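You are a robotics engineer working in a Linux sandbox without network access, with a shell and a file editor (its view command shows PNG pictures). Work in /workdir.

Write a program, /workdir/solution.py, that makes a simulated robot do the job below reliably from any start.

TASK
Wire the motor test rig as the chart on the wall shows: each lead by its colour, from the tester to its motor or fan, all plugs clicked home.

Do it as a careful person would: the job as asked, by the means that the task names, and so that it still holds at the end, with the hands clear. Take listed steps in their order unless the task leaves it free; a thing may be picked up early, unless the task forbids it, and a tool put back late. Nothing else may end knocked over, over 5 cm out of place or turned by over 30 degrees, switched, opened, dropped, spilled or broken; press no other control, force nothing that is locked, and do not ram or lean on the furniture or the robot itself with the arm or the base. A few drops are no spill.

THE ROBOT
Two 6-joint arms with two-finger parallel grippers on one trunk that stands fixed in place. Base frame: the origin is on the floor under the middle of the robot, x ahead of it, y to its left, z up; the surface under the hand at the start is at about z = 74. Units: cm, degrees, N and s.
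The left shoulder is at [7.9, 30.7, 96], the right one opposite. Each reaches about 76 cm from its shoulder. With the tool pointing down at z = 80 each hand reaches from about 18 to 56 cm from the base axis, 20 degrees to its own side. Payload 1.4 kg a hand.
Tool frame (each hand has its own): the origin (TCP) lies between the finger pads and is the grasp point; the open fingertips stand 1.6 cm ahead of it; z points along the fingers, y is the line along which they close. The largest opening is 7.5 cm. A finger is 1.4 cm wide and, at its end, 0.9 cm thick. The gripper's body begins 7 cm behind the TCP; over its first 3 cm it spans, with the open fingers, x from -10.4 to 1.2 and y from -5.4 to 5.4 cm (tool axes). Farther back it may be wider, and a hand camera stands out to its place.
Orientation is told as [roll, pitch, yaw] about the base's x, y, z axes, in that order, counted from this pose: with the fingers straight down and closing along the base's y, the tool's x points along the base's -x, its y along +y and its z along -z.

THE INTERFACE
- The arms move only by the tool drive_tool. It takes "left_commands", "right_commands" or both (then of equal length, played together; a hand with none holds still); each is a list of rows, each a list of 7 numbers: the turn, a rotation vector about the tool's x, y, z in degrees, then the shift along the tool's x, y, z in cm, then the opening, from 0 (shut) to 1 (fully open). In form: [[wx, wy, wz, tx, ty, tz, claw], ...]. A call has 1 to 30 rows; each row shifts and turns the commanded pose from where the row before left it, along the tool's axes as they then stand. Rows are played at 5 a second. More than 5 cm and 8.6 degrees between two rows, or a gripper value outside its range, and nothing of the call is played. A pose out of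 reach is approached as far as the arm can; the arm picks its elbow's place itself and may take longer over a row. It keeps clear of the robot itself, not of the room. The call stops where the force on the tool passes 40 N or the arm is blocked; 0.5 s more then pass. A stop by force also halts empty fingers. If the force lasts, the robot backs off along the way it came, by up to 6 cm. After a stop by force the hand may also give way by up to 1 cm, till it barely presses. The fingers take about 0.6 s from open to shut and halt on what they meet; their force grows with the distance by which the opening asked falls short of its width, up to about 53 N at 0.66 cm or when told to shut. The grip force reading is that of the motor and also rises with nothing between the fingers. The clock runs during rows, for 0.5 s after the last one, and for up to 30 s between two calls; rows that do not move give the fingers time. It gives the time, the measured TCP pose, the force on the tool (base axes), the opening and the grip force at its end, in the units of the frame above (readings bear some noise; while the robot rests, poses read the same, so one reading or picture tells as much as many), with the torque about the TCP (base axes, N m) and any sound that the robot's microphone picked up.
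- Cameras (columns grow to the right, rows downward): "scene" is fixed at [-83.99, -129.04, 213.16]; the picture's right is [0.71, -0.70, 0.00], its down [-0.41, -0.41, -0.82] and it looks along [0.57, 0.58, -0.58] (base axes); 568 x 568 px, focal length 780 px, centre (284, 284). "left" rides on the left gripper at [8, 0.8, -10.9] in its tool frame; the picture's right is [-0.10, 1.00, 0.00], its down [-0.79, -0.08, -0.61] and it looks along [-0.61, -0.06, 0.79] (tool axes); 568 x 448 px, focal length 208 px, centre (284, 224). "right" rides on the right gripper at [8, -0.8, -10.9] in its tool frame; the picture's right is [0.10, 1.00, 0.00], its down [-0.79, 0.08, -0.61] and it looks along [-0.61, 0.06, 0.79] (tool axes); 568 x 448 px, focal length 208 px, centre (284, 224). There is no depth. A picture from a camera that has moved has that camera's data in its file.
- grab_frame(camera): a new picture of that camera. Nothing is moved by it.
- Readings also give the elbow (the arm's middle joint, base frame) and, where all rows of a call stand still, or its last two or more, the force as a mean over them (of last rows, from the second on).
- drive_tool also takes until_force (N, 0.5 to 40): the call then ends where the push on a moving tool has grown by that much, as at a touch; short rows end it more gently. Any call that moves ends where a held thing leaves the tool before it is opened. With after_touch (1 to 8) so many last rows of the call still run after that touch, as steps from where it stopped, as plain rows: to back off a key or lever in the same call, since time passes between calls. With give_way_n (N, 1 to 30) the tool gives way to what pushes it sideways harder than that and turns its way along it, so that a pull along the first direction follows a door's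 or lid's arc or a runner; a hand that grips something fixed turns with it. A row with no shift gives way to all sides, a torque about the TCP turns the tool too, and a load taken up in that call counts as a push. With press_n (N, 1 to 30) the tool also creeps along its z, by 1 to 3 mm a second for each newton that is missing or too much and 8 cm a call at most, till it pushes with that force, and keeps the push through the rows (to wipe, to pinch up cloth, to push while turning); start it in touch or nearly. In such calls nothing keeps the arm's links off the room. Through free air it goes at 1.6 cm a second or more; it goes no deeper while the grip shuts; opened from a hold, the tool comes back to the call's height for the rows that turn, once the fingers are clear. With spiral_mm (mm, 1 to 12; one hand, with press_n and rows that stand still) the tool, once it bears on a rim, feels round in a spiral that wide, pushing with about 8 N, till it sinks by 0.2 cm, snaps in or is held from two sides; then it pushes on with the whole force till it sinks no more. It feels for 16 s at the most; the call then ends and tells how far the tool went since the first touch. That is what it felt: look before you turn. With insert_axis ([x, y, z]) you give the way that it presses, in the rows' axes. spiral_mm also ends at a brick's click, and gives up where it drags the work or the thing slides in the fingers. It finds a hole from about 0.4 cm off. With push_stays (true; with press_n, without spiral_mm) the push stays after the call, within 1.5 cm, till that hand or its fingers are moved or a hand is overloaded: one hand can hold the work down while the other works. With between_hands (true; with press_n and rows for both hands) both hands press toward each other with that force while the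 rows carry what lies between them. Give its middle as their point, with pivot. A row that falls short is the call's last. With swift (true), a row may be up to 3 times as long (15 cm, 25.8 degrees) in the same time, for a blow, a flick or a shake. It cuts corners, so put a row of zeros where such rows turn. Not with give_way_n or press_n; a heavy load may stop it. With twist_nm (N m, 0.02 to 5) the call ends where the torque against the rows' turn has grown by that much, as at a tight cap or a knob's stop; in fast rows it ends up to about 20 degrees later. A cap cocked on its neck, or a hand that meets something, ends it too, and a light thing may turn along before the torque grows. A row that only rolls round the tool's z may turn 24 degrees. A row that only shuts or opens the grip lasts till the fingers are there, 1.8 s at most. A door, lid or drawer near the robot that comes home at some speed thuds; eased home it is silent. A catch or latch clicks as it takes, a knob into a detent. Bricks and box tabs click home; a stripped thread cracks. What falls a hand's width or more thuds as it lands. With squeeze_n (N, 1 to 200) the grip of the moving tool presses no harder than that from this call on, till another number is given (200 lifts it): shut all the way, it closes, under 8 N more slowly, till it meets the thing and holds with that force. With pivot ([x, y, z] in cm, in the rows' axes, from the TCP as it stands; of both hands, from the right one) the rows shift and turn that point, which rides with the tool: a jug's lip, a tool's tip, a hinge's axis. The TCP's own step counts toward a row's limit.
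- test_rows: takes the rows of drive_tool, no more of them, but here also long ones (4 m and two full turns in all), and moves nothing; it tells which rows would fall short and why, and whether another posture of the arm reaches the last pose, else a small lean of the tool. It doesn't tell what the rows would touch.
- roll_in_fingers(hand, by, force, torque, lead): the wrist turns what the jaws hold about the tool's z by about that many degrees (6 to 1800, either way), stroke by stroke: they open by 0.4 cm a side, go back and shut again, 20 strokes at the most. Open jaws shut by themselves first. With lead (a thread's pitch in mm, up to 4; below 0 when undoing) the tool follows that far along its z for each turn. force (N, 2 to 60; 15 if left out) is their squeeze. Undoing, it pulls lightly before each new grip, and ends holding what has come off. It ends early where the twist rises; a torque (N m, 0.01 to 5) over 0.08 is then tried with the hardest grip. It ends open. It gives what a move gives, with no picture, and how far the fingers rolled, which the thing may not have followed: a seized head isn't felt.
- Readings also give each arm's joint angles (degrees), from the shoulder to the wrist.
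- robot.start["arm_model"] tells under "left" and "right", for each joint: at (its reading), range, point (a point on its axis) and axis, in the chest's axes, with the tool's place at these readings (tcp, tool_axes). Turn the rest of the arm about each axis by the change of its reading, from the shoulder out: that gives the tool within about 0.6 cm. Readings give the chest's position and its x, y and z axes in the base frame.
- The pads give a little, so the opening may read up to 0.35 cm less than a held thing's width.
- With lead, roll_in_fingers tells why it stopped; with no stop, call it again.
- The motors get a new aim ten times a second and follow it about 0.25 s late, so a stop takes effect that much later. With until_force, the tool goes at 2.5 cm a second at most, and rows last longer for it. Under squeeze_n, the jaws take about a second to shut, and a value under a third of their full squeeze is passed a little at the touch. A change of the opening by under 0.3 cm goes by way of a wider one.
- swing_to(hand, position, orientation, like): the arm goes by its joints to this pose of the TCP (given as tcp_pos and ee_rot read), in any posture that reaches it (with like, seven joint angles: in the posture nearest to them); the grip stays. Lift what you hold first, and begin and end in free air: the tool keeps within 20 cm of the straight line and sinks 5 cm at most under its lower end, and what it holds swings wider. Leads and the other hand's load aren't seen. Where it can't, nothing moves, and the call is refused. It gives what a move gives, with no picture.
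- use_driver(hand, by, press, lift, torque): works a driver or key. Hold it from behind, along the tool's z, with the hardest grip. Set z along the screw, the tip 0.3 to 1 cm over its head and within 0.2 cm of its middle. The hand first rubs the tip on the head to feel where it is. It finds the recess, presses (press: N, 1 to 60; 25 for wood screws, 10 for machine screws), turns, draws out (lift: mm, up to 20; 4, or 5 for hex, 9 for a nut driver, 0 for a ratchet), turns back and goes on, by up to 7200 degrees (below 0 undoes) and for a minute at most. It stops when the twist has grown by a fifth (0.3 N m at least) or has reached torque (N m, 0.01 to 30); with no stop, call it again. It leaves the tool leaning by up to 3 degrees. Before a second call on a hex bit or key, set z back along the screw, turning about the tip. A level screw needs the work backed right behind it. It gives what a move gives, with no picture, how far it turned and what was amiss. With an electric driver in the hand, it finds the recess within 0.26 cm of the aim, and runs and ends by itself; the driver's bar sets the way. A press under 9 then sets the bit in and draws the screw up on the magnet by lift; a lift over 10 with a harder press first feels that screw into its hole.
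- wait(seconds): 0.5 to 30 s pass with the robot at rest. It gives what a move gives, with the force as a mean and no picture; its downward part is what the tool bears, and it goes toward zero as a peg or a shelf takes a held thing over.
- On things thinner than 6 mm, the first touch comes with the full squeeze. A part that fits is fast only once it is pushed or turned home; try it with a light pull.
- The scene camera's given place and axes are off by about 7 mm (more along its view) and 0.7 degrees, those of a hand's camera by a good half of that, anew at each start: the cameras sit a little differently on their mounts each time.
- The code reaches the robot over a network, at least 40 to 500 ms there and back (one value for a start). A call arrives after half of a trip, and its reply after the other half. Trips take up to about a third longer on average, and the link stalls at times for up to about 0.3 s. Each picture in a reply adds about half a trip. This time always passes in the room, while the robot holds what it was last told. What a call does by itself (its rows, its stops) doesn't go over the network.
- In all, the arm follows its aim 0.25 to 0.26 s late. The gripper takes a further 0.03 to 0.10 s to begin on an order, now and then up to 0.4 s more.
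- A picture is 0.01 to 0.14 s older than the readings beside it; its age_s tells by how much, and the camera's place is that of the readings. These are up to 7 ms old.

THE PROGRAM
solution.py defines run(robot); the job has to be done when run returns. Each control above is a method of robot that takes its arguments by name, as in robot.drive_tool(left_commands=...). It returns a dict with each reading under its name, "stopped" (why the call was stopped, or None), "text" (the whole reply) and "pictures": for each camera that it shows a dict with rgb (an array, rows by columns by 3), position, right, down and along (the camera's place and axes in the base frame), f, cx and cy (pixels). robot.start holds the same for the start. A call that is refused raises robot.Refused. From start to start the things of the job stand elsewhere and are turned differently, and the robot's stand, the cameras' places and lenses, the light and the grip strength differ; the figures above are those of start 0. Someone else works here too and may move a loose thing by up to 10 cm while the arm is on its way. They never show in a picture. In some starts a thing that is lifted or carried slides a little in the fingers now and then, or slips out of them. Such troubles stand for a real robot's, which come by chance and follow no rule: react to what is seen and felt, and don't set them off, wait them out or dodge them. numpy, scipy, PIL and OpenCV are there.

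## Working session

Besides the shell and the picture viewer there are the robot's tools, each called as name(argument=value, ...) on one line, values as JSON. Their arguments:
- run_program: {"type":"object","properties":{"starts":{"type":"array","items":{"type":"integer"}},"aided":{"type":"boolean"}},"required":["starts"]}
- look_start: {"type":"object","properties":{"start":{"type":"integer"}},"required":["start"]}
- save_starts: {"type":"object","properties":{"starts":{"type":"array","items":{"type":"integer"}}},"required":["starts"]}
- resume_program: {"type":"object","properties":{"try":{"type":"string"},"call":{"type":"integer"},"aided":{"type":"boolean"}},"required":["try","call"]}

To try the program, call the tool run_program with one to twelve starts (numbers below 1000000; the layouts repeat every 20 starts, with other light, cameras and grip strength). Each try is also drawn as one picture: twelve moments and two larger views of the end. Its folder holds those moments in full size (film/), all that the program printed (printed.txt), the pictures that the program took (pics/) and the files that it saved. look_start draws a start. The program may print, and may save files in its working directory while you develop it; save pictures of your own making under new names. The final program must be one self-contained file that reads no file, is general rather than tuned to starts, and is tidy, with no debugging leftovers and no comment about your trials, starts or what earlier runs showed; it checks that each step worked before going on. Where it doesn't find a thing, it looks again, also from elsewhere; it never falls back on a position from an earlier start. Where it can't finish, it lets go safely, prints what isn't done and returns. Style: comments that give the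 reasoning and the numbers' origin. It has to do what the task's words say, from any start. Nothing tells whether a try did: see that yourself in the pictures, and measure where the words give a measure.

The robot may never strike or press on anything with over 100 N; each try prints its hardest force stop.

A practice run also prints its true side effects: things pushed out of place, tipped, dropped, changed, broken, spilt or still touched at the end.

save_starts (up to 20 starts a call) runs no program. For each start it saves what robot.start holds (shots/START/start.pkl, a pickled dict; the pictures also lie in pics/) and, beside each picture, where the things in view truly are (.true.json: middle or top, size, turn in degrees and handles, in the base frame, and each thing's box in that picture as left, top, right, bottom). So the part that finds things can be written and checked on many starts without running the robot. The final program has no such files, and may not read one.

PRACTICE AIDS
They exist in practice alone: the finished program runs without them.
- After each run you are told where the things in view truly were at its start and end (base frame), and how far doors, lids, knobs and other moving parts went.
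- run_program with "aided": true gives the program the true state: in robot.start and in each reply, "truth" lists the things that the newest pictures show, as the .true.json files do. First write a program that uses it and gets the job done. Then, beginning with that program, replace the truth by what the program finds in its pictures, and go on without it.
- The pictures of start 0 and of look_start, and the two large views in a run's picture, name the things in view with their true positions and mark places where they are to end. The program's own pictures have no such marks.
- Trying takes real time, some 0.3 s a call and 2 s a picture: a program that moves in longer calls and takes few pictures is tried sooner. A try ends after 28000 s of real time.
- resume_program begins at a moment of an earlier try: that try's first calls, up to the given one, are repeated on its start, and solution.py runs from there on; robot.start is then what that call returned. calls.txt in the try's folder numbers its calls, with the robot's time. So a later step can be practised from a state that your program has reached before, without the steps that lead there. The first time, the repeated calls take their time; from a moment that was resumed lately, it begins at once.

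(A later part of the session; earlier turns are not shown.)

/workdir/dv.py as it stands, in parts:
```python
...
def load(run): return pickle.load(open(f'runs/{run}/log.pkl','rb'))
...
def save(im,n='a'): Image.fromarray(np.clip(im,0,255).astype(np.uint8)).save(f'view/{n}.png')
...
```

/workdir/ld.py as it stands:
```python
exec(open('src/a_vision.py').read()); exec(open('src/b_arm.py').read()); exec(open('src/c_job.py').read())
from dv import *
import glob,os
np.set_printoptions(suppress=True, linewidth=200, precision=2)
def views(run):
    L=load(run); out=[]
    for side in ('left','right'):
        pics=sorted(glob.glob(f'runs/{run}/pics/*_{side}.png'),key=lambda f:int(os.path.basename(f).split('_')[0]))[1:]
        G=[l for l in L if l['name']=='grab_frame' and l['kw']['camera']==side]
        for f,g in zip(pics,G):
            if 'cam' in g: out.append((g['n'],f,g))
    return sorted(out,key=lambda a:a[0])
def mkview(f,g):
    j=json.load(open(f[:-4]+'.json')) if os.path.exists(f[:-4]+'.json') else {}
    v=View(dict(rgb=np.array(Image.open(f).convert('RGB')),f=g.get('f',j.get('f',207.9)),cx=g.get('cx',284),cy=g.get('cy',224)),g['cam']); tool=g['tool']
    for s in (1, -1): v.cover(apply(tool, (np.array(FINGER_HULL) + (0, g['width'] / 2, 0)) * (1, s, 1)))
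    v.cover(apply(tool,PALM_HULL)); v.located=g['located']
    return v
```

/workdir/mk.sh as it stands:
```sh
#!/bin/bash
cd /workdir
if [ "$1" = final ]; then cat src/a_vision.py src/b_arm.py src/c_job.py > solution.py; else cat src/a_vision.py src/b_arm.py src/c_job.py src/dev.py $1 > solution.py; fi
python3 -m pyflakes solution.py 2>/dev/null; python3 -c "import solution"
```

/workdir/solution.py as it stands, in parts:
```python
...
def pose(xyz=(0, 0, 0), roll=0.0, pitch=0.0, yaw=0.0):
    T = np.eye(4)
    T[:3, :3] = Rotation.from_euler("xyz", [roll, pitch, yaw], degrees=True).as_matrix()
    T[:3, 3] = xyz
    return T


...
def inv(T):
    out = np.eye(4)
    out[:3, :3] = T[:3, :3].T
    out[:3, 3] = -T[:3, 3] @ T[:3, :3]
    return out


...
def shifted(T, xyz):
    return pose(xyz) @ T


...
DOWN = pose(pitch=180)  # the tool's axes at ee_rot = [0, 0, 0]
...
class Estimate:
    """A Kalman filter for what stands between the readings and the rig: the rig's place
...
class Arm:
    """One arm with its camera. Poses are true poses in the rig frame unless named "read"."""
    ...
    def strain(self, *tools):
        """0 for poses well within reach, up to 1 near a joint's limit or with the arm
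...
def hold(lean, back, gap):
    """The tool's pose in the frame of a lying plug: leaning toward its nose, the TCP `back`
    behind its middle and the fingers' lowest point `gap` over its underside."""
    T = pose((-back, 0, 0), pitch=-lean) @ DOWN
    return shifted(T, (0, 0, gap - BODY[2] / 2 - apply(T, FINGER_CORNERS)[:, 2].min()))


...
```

```bash
cd /workdir && for s in 0 1 10 4; do echo "== $s"; grep -E "DRAW|TRUTH|hang|setback|laid|^True|^False|heard|survey" runs/016_start$s/printed.txt | cut -c1-220 | sed -E 's/ s0\.[0-9]+//g'; done
```

```text
== 0
  #12 survey -> 3 views r(-13,-10,7) r(-11,-16,5) g(-15,18,-16) g(-13,23,-18) b(-13,-23,-31) b(-15,-27,-30) y(-4,7,12) y(-5,12,14) w(-7,-5,-17) w(-7,-0,-16)
DRAW blue 1 <right blue [-12.59 -22.59  -3.57] [ -1.6  -2.3 -31.4] lean 50.0 back 1.8 turn 0>
  hang 0.16666666666666666 (0, 50, 0) facing 180.0 wanted None
True
  TRUTH half #25 r(-12,-12,-4 y13 t84 h1.6) r(-10,-18,-3 y7 t76 h2.1) b(-20,-19,23 y0 t91 h1.3) b(-15,-29,-3 y-133 t68 h3.0)
  TRUTH top #27 r(-12,-12,-4 y14 t90 h1.2) r(-10,-18,-4 y9 t90 h1.2) b(-20,-19,37 y0 t91 h1.3) b(-28,-19,2 y-175 t2 h3.9)
  hang 1.9485887416793757 (30, 70, 80) facing -120.2102163338417 wanted -70
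True
  TRUTH over #31 r(-12,-12,-4 y14 t90 h1.2) r(-10,-18,-4 y9 t90 h1.2) b(-4,-39,38 y-32 t81 h2.5) b(-11,-37,4 y-140 t1 h3.9)
  TRUTH toppled #33 r(-12,-12,-4 y14 t90 h1.2) r(-10,-18,-4 y9 t90 h1.2) b(-6,-27,19 y-34 t81 h2.5) b(-12,-33,-3 y-141 t68 h3.0)
laid True
  #45 survey -> 3 views r(-13,-10,13) r(-11,-17,8) g(-15,18,-17) g(-13,23,-21) b(-9,-35,-30) b(-7,-29,-30) y(-4,7,14) y(-5,12,13) w(-7,-0,-16) w(-7,-5,-15)
  TRUTH end #46 r(-12,-12,-4 y14 t90 h1.2) r(-10,-18,-4 y9 t90 h1.2) b(-7,-30,-3 y-29 t82 h1.7) b(-8,-36,-4 y-29 t90 h1.2)
DRAW green -1 <left green [-14.69  18.35  -3.9 ] [  0.8  -1.7 -17.5] lean 50.0 back 1.8 turn 0>
  hang 0.1987010006619109 (-15, 50, 0) facing 165.0 wanted None
True
  TRUTH half #61 g(-19,15,-3 y119 t59 h3.7) g(-21,24,24 y-14 t90 h1.2)
  TRUTH top #63 g(-34,27,4 y177 t2 h4.0) g(-21,24,38 y-14 t90 h1.3)
  hang 1.6008314874373526 (-45, 70, -80) facing 105.09992616416076 wanted 70
True
  TRUTH over #67 g(-9,35,5 y125 t8 h4.1) g(-5,36,39 y20 t80 h2.6)
  TRUTH toppled #69 g(-15,31,-3 y134 t62 h3.4) g(-7,24,20 y21 t81 h2.5)
laid False
  #89 survey -> 5 views r(-13,-11,17) r(-11,-17,12) b(-9,-35,-30) b(-7,-29,-32) y(-5,12,12) y(-5,7,10) w(-7,-4,-17) w(-7,-0,-17)
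  TRUTH end #90 g(-6,24,-4 y-19 t90 h1.2) g(-5,25,-3 y22 t81 h1.9)
DRAW yellow -1 <left yellow [-4.5   7.08 -3.15] [-2.6 -3.3  9.9] lean 50.0 back 1.8 turn 0>
  hang 0.22666666666666666 (-30, 50, 0) facing 150.0 wanted None
True
  TRUTH half #103 y(-11,14,-3 y97 t63 h3.2) y(-15,6,24 y-29 t92 h1.4)
  TRUTH top #105 y(-25,14,3 y144 t7 h4.1) y(-16,6,38 y-30 t92 h1.4)
  hang 0.23333333333333334 (0, 70, 0) facing 180.0 wanted 180
True
  TRUTH over #109 y(-2,19,1 y171 t16 h4.1) y(-5,22,38 y-1 t112 h2.6)
  TRUTH toppled #111 y(-9,27,-3 y107 t78 h2.4) y(-14,22,20 y-1 t112 h2.6)
laid True
  #129 survey -> 5 views r(-13,-10,13) r(-11,-17,5) b(-9,-35,-31) b(-7,-29,-32) y(-10,13,-4) y(-9,26,26) w(-7,-5,-13)
  TRUTH end #130 y(-9,27,-3 y26 t84 h2.2) y(-10,13,-4 y-6 t86 h1.5)
== 1
  #14 survey -> 2 views r(-15,-10,34) r(-13,-14,35) g(-7,24,25) g(-8,28,30) b(-5,-18,5) b(-6,-13,5) y(-6,13,5) y(-6,18,11) w(-13,2,36) w(-10,-3,34)
DRAW green -1 <left green [-6.66 23.59 -3.69] [-0.9 -1.5 25.5] lean 50.0 back 1.8 turn 0>
  hang 0.19666666666666666 (-15, 50, 0) facing 165.00000000000003 wanted None
True
  TRUTH half #25 g(-11,30,-3 y145 t66 h3.2) g(-19,20,24 y-17 t90 h1.3) y(-7,19,-3 y-12 t66 h2.7) y(-7,14,-3 y-11 t76 h2.1)
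  TRUTH top #27 g(-29,22,3 y161 t6 h4.1) g(-19,20,38 y-17 t90 h1.3) y(-8,20,-4 y-23 t90 h1.2) y(-8,15,-4 y-22 t90 h1.2)
  hang 1.8464134553803624 (-30, 90, -80) facing 106.7527972607997 wanted 70
True
  TRUTH over #31 g(-12,36,3 y126 t2 h4.0) g(-6,38,38 y-42 t98 h2.2) y(-8,20,-4 y-23 t90 h1.2) y(-8,15,-4 y-22 t90 h1.2)
  TRUTH toppled #33 g(-13,34,-3 y154 t69 h2.9) g(-9,26,20 y-40 t98 h2.2) y(-8,20,-4 y-23 t90 h1.2) y(-8,15,-4 y-22 t90 h1.2)
laid False
  #47 survey -> 3 views r(-15,-10,34) r(-12,-14,34) g(-15,20,-62) g(-15,25,-5) b(-6,-13,7) b(-5,-18,8) y(-6,14,-22) y(-5,19,-23) w(-9,-2,37) w(-12,2,36)
  TRUTH end #48 g(-17,21,-4 y-63 t89 h1.2) g(-17,25,-4 y-2 t83 h1.7) y(-7,20,-4 y-24 t90 h1.2) y(-8,15,-4 y-22 t90 h1.2)
DRAW red 1 <right red [-15.06 -10.07  -3.7 ] [-3.6 -1.1 34.1] lean 50.0 back 1.8 turn 0>
  hang 0.22666666666666666 (30, 50, 0) facing -150.0 wanted None
True
  TRUTH half #59 r(-24,-18,23 y29 t91 h1.3) r(-16,-18,-3 y-69 t81 h2.2) b(-7,-12,-4 y6 t90 h1.2) b(-6,-17,-4 y5 t90 h1.2)
  TRUTH top #61 r(-24,-18,37 y29 t91 h1.3) r(-28,-22,2 y-123 t3 h4.0) b(-7,-12,-4 y5 t90 h1.2) b(-6,-17,-4 y4 t90 h1.2)
  hang 0.16666666666666666 (0, 50, 0) facing 180.0 wanted 180
True
  TRUTH over #65 r(-5,-34,38 y0 t91 h1.2) r(-8,-38,2 y-148 t8 h4.1) b(-7,-12,-4 y5 t90 h1.2) b(-6,-17,-4 y4 t90 h1.2)
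  TRUTH toppled #67 r(-14,-35,20 y0 t91 h1.3) r(-28,-44,-3 y150 t86 h1.9) b(-7,-12,-4 y5 t90 h1.2) b(-6,-17,-4 y4 t90 h1.2)
laid True
  #85 survey -> 5 views r(-9,-29,14) g(-15,20,-62) g(-15,25,-7) b(-6,-13,5) b(-5,-18,4) y(-6,14,-22) y(-6,19,-27) w(-10,-2,38) w(-13,2,35)
  TRUTH end #86 r(-9,-28,-3 y-169 t103 h2.3) b(-7,-12,-4 y5 t90 h1.2) b(-6,-17,-4 y4 t90 h1.2)
DRAW white 1 <right white [-12.66   1.75  -3.02] [-1.9 -0.2 35.3] lean 50.0 back 1.8 turn 0>
  hang 0.19666666666666666 (15, 50, 0) facing -165.00000000000003 wanted None
True
  TRUTH half #97 w(-20,-7,23 y17 t90 h1.3) w(-18,-9,-3 y-83 t61 h3.4)
  TRUTH top #99 w(-21,-6,38 y17 t90 h1.2) w(-25,-7,2 y-158 t7 h4.1)
  hang 0.9035094686720889 (75, 90, 80) facing -62.140378746883556 wanted -60
True
  TRUTH over #103 w(-5,-4,38 y74 t96 h2.1) w(-12,-7,3 y-81 t2 h4.0)
  TRUTH toppled #105 w(-10,7,20 y71 t96 h2.2) w(-15,-6,-3 y-96 t61 h3.6)
laid True
  #123 survey -> 5 views r(-9,-29,14) g(-15,20,-62) g(-15,25,-8) b(-5,-18,5) b(-6,-13,5) y(-6,14,-24) y(-5,19,-26) w(-13,-6,-49) w(-6,4,-25)
  TRUTH end #124 w(-8,5,-4 y-25 t83 h1.7) w(-14,-5,-4 y-49 t90 h1.2)
== 10
  #16 survey -> 3 views r(-9,-11,-36) r(-12,-16,-39) g(-8,18,-9) g(-7,23,-6) b(-6,-22,-13) b(-5,-17,-12) y(-9,8,-8) y(-8,14,-8) w(-5,-6,19) w(-6,-1,17)
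DRAW red 1 <right red [ -9.05 -11.28  -3.88] [  2.7  -1.5 -36.3] lean 50.0 back 1.8 turn 0>
  hang 0.22666666666666666 (30, 50, 0) facing -150.0 wanted None
True
  TRUTH half #28 r(-18,-6,24 y30 t89 h1.3) r(-14,-16,-3 y-116 t61 h3.3) b(-5,-17,-4 y-13 t90 h1.2) b(-6,-22,-4 y-13 t90 h1.2) w(-16,-1,-4 y24 t90 h1.2) w(-13,-6,-4 y23 t90 h1.2)
  TRUTH top #30 r(-18,-5,38 y30 t89 h1.3) r(-23,-8,2 y-153 t2 h3.9) b(-5,-17,-4 y-13 t90 h1.2) b(-6,-22,-4 y-13 t90 h1.2) w(-16,-1,-4 y24 t90 h1.2) w(-13,-6,-4 y19 t90 h1.2)
  hang 1.9428906909596604 (30, 70, 80) facing -119.98229430505306 wanted -70
True
  TRUTH over #34 r(-5,-38,38 y-33 t81 h2.5) r(-11,-35,4 y-149 t2 h4.0) b(-5,-17,-4 y-13 t90 h1.2) b(-6,-22,-4 y-13 t90 h1.2) w(-16,-1,-4 y24 t90 h1.2) w(-13,-6,-4 y19 t90 h1.2)
  TRUTH toppled #36 r(-8,-25,20 y-34 t80 h2.6) r(-12,-33,-3 y-148 t69 h2.9) b(-5,-17,-4 y-13 t90 h1.2) b(-6,-22,-4 y-13 t90 h1.2) w(-16,-1,-4 y24 t90 h1.2) w(-13,-6,-4 y19 t90 h1.2)
laid True
  #47 survey -> 2 views r(-11,-33,-29) r(-8,-29,-35) g(-8,18,-6) g(-7,23,-8) b(-6,-22,-12) b(-5,-17,-12) y(-9,8,-9) y(-8,14,-8) w(-16,-2,24) w(-13,-6,21)
  TRUTH end #48 r(-9,-29,-3 y-36 t76 h2.1) r(-11,-32,-4 y-28 t90 h1.2) b(-5,-17,-4 y-13 t90 h1.2) b(-6,-22,-4 y-13 t90 h1.2) w(-16,-1,-4 y24 t90 h1.2) w(-13,-6,-4 y19 t90 h1.2)
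DRAW green -1 <left green [-8.11 18.14 -3.7 ] [ 0.4 -0.3 -6.4] lean 50.0 back 1.8 turn 0>
  hang 0.19667861607619727 (-15, 50, 0) facing 165.00000000000003 wanted None
True
  TRUTH half #59 g(-15,27,-3 y89 t56 h3.5) g(-17,22,23 y-16 t90 h1.2)
  TRUTH top #61 g(-20,26,3 y152 t10 h4.2) g(-17,23,37 y-16 t90 h1.3)
  hang 0.16666666666666666 (0, 50, 0) facing 180.0 wanted 180
True
  TRUTH over #65 g(-10,39,3 y167 t7 h4.0) g(-4,35,38 y-1 t90 h1.2)
  TRUTH toppled #67 g(-15,39,-3 y117 t69 h2.9) g(-13,35,19 y-1 t90 h1.3)
laid True
  #81 survey -> 3 views r(-8,-29,-37) r(-11,-33,-28) g(-14,36,46) g(-8,29,27) b(-6,-22,-12) b(-5,-17,-13) y(-9,8,-9) y(-8,14,-9) w(-13,-6,20) w(-16,-2,25)
  TRUTH end #82 g(-13,36,-4 y45 t90 h1.2) g(-8,28,-4 y25 t83 h1.7)
DRAW yellow -1 <left yellow [-8.89  8.42 -3.56] [ 3.6 -2.8 -9.1] lean 50.0 back 1.8 turn 0>
  hang 0.22666666666666666 (-30, 50, 0) facing 150.0 wanted None
True
  TRUTH half #93 y(-12,17,-3 y81 t60 h3.4) y(-17,12,24 y-31 t91 h1.3)
  TRUTH top #95 y(-18,16,3 y138 t11 h4.2) y(-17,12,38 y-32 t91 h1.3)
  hang 1.5123546660935654 (-60, 70, -80) facing 90.36085331040928 wanted 60
True
  TRUTH over #99 y(-12,23,4 y109 t3 h4.0) y(-3,22,38 y-1 t83 h2.4)
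  TRUTH toppled #101 y(-10,20,-3 y109 t66 h3.2) y(-8,10,20 y1 t82 h2.4)
laid False
  #117 survey -> 3 views r(-11,-33,-29) r(-8,-29,-36) g(-8,29,26) g(-14,36,46) b(-6,-22,-12) b(-5,-17,-14) y(-9,9,30) y(-9,13,15) w(-13,-6,20) w(-16,-2,25)
  TRUTH end #118 y(-9,13,-4 y15 t90 h1.2) y(-8,8,-4 y30 t83 h1.7)
== 4
  #14 survey -> 2 views r(-6,-12,20) r(-4,-16,19) g(-6,29,12) g(-5,24,9) b(-13,-17,9) b(-13,-22,3) y(-7,9,-31) y(-5,13,-31) w(-8,-1,-29) w(-6,4,-30)
DRAW green -1 <left green [-4.6  24.3  -3.72] [-2.4 -0.9  9.4] lean 50.0 back 1.8 turn 0>
  hang 0.16666666666666666 (0, 50, 0) facing 180.0 wanted None
True
  TRUTH half #25 g(-15,29,-3 y112 t61 h3.3) g(-15,23,24 y0 t90 h1.3) y(-4,14,-4 y-30 t90 h1.2) y(-7,9,-4 y-30 t90 h1.2)
  TRUTH top #27 g(-21,24,2 y172 t4 h4.1) g(-15,23,38 y-1 t90 h1.2) y(-4,14,-4 y-30 t90 h1.2) y(-7,9,-4 y-30 t90 h1.2)
  hang 1.9442315945962956 (-30, 70, -80) facing 120.03593045051848 wanted 70
True
  TRUTH over #31 g(-13,33,5 y141 t7 h4.1) g(-4,38,38 y34 t81 h2.5) y(-4,14,-4 y-30 t90 h1.2) y(-7,9,-4 y-30 t90 h1.2)
  TRUTH toppled #33 g(-9,33,-3 y142 t69 h2.9) g(-7,26,20 y34 t80 h2.6) y(-4,14,-4 y-30 t90 h1.2) y(-7,9,-4 y-30 t90 h1.2)
laid False
  #48 survey -> 3 views r(-5,-12,20) r(-4,-16,19) g(-11,23,-31) g(-12,27,24) b(-13,-17,8) b(-13,-22,6) y(-5,14,-30) y(-7,9,-30) w(-6,4,-27) w(-8,-1,-28)
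  TRUTH end #49 g(-10,23,-4 y-29 t90 h1.2) g(-12,26,-4 y26 t78 h2.0) y(-4,14,-4 y-30 t90 h1.2) y(-7,9,-4 y-30 t90 h1.2)
DRAW red 1 <right red [ -5.39 -11.68  -3.65] [-0.7 -1.2 19.5] lean 50.0 back 1.8 turn 0>
  hang 0.16666666666666666 (0, 50, 0) facing 180.0 wanted None
True
  TRUTH half #61 r(-15,-18,23 y1 t90 h1.2) r(-12,-20,-3 y-99 t80 h2.2) b(-14,-17,-3 y-58 t65 h3.1) b(-12,-24,-4 y70 t90 h1.6)
  TRUTH top #63 r(-15,-18,38 y1 t90 h1.3) r(-25,-17,3 y-170 t3 h4.0) b(-13,-19,-4 y-68 t85 h2.0) b(-12,-24,-4 y76 t90 h1.6)
  hang 0.16666666666666666 (0, 50, 0) facing 180.0 wanted 180
True
  TRUTH over #67 r(-4,-36,38 y0 t90 h1.2) r(-8,-39,2 y-165 t8 h4.1) b(-13,-19,-4 y-68 t85 h2.0) b(-12,-24,-4 y76 t90 h1.6)
  TRUTH toppled #69 r(-13,-36,20 y0 t90 h1.2) r(-12,-37,-3 y-91 t69 h2.9) b(-13,-19,-4 y-68 t85 h2.0) b(-12,-24,-4 y76 t90 h1.6)
laid True
  #85 survey -> 4 views r(-11,-35,-27) r(-8,-28,-11) g(-11,23,-29) g(-12,26,26) b(-13,-19,21 SIDE) b(-13,-24,-3 SIDE) y(-5,14,-32) y(-7,9,-30) w(-8,-1,-28) w(-6,4,-27)
  TRUTH end #86 r(-8,-27,-4 y-12 t82 h1.7) r(-11,-35,-4 y-25 t90 h1.2) b(-13,-19,-3 y-72 t85 h2.0) b(-12,-24,-4 y53 t90 h1.6)
DRAW white 1 <right white [-5.57  3.85 -3.44] [  0.9  -2.1 -27.4] lean 50.0 back 1.8 turn 0>
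  hang 0.2633333333333333 (15, 70, 0) facing -165.00000000000003 wanted None
True
  TRUTH half #97 w(-16,7,23 y13 t110 h2.4) w(-10,-2,-3 y-113 t66 h3.1)
  TRUTH top #99 w(-16,8,37 y14 t110 h2.5) w(-24,13,1 y-170 t12 h4.2)
  hang 0.9031370329686886 (75, 90, 80) facing -62.12548131874755 wanted -60
True
  TRUTH over #103 w(-4,-5,38 y58 t94 h2.0) w(-8,-12,3 y-74 t6 h4.1)
  TRUTH toppled #105 w(-8,6,20 y55 t93 h2.0) w(-14,-6,-3 y-89 t61 h3.6)
laid True
  #124 survey -> 5 views r(-11,-35,-25) r(-8,-28,-11) g(-11,23,-30) g(-12,26,26) b(-13,-19,20 SIDE) b(-13,-24,-3 SIDE) y(-5,13,-19) w(-14,-5,-36) w(-9,4,-23)
  TRUTH end #125 w(-8,4,-4 y-22 t87 h1.4) w(-13,-5,-4 y-37 t90 h1.2)
```

```bash
cd /workdir && python3 - <<'E'
import glob
from PIL import Image,ImageDraw
w,h=480,172
im=Image.new('RGB',(w*4,h*4))
for r,s in enumerate((0,1,10,4)):
    fs=sorted(glob.glob(f'runs/016_start{s}/map_*.png'))
    for k,f in enumerate(fs[:4]):
        a=Image.open(f).resize((w,h),Image.LANCZOS); d=ImageDraw.Draw(a); d.text((4,4),f'{s} {f[-7:-4]}',fill=(255,255,0))
        im.paste(a,(k*w,r*h))
im.save('view/a.png')
E
```

```text
(no output)
```

View /workdir/view/a.png

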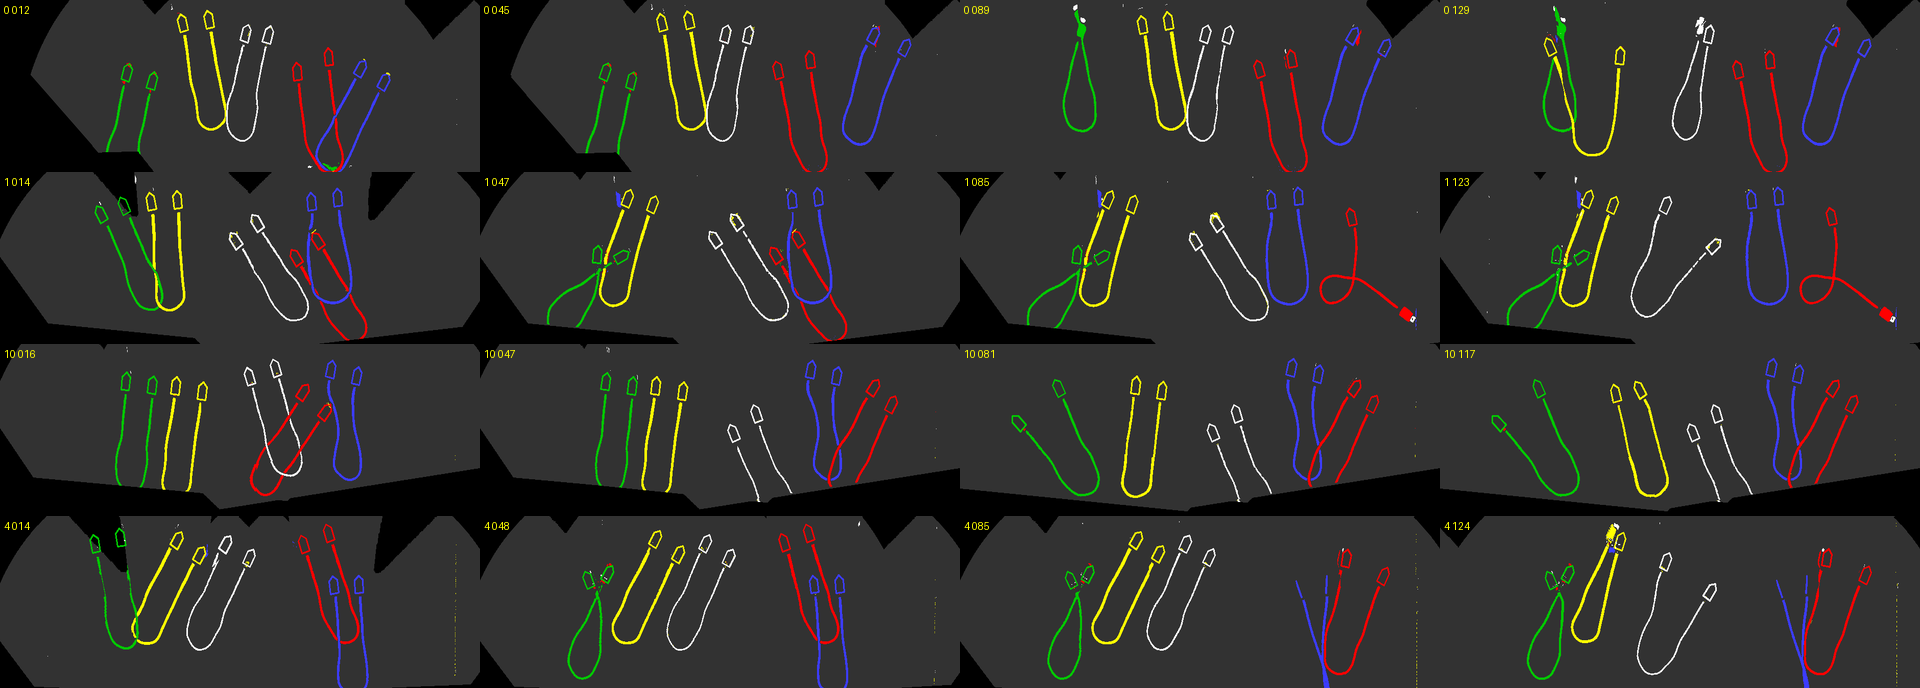

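```bash
cd /workdir && cat p1.py | head -50; ./mk.sh final; cat > h1.py <<'E'
import pickle, numpy as np, itertools
from solution import *
class R: pass
r=R(); r.start=pickle.load(open('shots/1/start.pkl','rb'))
e=Estimate(); e.x[:4]=(0,0,78,0)
a=Arm(r,'left',e)
print(a.chain.limits)
held=inv(hold(50,1.8,0.2))
for z in (38,24):
  for lean,k in ((50,0),(50,0.6),(50,1),(60,0.6),(60,1),(70,1)):
    print('z',z,'lean',lean,'k',k)
    for x in (27,31,36,42,48,53):
        row=''
        for y in range(-24,56,4):
            az=np.degrees(np.arctan2(y-30.7,x-7.9))*k
            T=pose(pitch=-lean,yaw=az)@DOWN@held
            T=shifted(T,np.array((x,y,z))-T[:3,3])
            s=a.strain(T@inv(held))
            row+=' .' if s==0 else ' X' if s>1 else ' %d'%min(9,s*10)
        print('  ',x,row)
E
python3 h1.py
```

```text
exec(open('ld.py').read())
import time
chart={'X': 'red', 'Y': 'green', 'Z': 'blue', 'E': 'yellow', 'FAN': 'white'}
for s in range(20):
    P={}
    for f in glob.glob(f'shots/{s}/pics/*.true.json'):
        t=json.load(open(f)); t=t if isinstance(t,list) else t['things']
        for a in t:
            if 'plug' in a['name']: P.setdefault(a['name'].split()[0],set()).add(tuple(a['centre']))
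    off=1.23
    leads={c:Lead((min(p[1]-off for p in P[c]),max(p[1]-off for p in P[c])),sorted(SOCKETS[k][0] for k in SOCKETS if chart[k[1]]==c),False,min(p[0] for p in P[c])<32,0) for c in P}
    done=[];out=[];t0=time.time();tt=None
    txt=' '.join('%s%.0f%s'%(c[0],np.mean(l.lying),'*'*l.awkward) for c,l in sorted(leads.items(),key=lambda a:-a[1].lying[0]))
    while leads and len(out)<12:
        c,y=first_move(leads,done,set()); tt=tt or time.time()-t0; out.append(c[0].upper() if y is None else f'{c[0]}>{y}')
        if y is None: done.append(leads.pop(c).lane)
        else: leads[c]=leads[c]._replace(lying=(y-2.6,y+2.6),awkward=False)
    print(s,txt,'|',' '.join(out),'%.1fs'%tt)
[[-148.  173.]
 [ -88.  118.]
 [   2.  175.]
 [ -88.   88.]
 [   2.  178.]
 [-118.  118.]]
z 38 lean 50 k 0
   27  X X X X X X X X X X 8 6 4 2 2 4 6 8 X X
   31  X X X X X X X X 7 5 3 1 . . . . 1 3 5 7
   36  X X X X X X X 6 2 0 . . . . . . . . 0 2
   42  X X X X X X X 7 0 . . . . . . . . . . 0
   48  X X X X X X X X X 1 . . . . . . . . 1 X
   53  X X X X X X X X X X 8 3 0 . . 0 3 9 X X
z 38 lean 50 k 0.6
   27  X X X 5 . . . . . . . 0 1 2 2 1 1 0 . .
   31  X X X X 0 . . . . . . . . . . . . . . .
   36  X X X X 8 . . . . . . . . . . . . . . .
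   42  X X X X X X 1 . . . . . . . . . . . . .
   48  X X X X X X X 8 1 . . . . . . . . . . 1
   53  X X X X X X X X X X 5 2 0 . . 0 2 5 X X
z 38 lean 50 k 1
   27  X X X . . . . . . . . 0 1 2 2 1 0 . . .
   31  X X X 4 . . . . . . . . . . . . . . . .
   36  X X X X 3 . . . . . . . . . . . . . . .
   42  X X X X X 6 . . . . . . . . . . . . . .
   48  X X X X X X X 6 0 . . . . . . . . . . 0
   53  X X X X X X X X X 9 5 2 0 . . 0 2 5 9 X
z 38 lean 60 k 0.6
   27  X 8 . . . . . . . . . . . . . . . . . .
   31  X X 0 . . . . . . . . . . . . . . . . .
   36  X X 7 . . . . . . . . . . . . . . . . .
   42  X X X 7 . . . . . . . . . . . . . . . .
   48  X X X X X 0 . . . . . . . . . . . . . .
   53  X X X X X X 5 . . . . . . . . . . . . .
z 38 lean 60 k 1
   27  X . . . . . . . . . . . . . . . . . . .
   31  X 3 . . . . . . . . . . . . . . . . . .
   36  X X 0 . . . . . . . . . . . . . . . . .
   42  X X X 2 . . . . . . . . . . . . . . . .
   48  X X X X 6 . . . . . . . . . . . . . . .
   53  X X X X X X 3 . . . . . . . . . . . . .
z 38 lean 70 k 1
   27  . . . . . . . . . . . . . . . . . . . .
   31  . . . . . . . . . . . . . . . . . . . .
   36  2 . . . . . . . . . . . . . . . . . . .
   42  X 1 . . . . . . . . . . . . . . . . . .
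   48  X X 4 . . . . . . . . . . . . . . . . .
   53  X X X 7 . . . . . . . . . . . . . . . .
z 24 lean 50 k 0
   27  X X X 4 . . . . . . . . . . . . . . . .
   31  X X X 0 . . . . . . . . . . . . . . . .
   36  X X X 2 . . . . . . . . . . . . . . . .
   42  X X X X . . . . . . . . . . . . . . . .
   48  X X X X 7 . . . . . . . . . . . . . . .
   53  X X X X X 6 . . . . . . . . . . . . . .
z 24 lean 50 k 0.6
   27  . . . . . . . . . . . . . . . . . . . .
   31  3 . . . . . . . . . . . . . . . . . . .
   36  X . . . . . . . . . . . . . . . . . . .
   42  X X . . . . . . . . . . . . . . . . . .
   48  X X X . . . . . . . . . . . . . . . . .
   53  X X X X 2 . . . . . . . . . . . . . . .
z 24 lean 50 k 1
   27  . . . . . . . . . . . . . . . . . . . .
   31  . . . . . . . . . . . . . . . . . . . .
   36  5 . . . . . . . . . . . . . . . . . . .
   42  X 4 . . . . . . . . . . . . . . . . . .
   48  X X 7 . . . . . . . . . . . . . . . . .
   53  X X X X . . . . . . . . . . . . . . . .
z 24 lean 60 k 0.6
   27  . . . . . . . . . . . . . . . . . . . .
   31  . . . . . . . . . . . . . . . . . . . .
   36  . . . . . . . . . . . . . . . . . . . .
   42  3 . . . . . . . . . . . . . . . . . . .
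   48  X 3 . . . . . . . . . . . . . . . . . .
   53  X X 4 . . . . . . . . . . . . . . . . .
z 24 lean 60 k 1
   27  . . . . . . . . . . . . . . . . . . . .
   31  . . . . . . . . . . . . . . . . . . . .
   36  . . . . . . . . . . . . . . . . . . . .
   42  . . . . . . . . . . . . . . . . . . . .
   48  X . . . . . . . . . . . . . . . . . . .
   53  X X 0 . . . . . . . . . . . . . . . . .
z 24 lean 70 k 1
   27  . . . . . . . . . . . 0 3 4 4 3 0 . . .
   31  . . . . . . . . . . . . . . . . . . . .
   36  . . . . . . . . . . . . . . . . . . . .
   42  . . . . . . . . . . . . . . . . . . . .
   48  . . . . . . . . . . . . . . . . . . . .
   53  7 . . . . . . . . . . . . . . . . . . .
```

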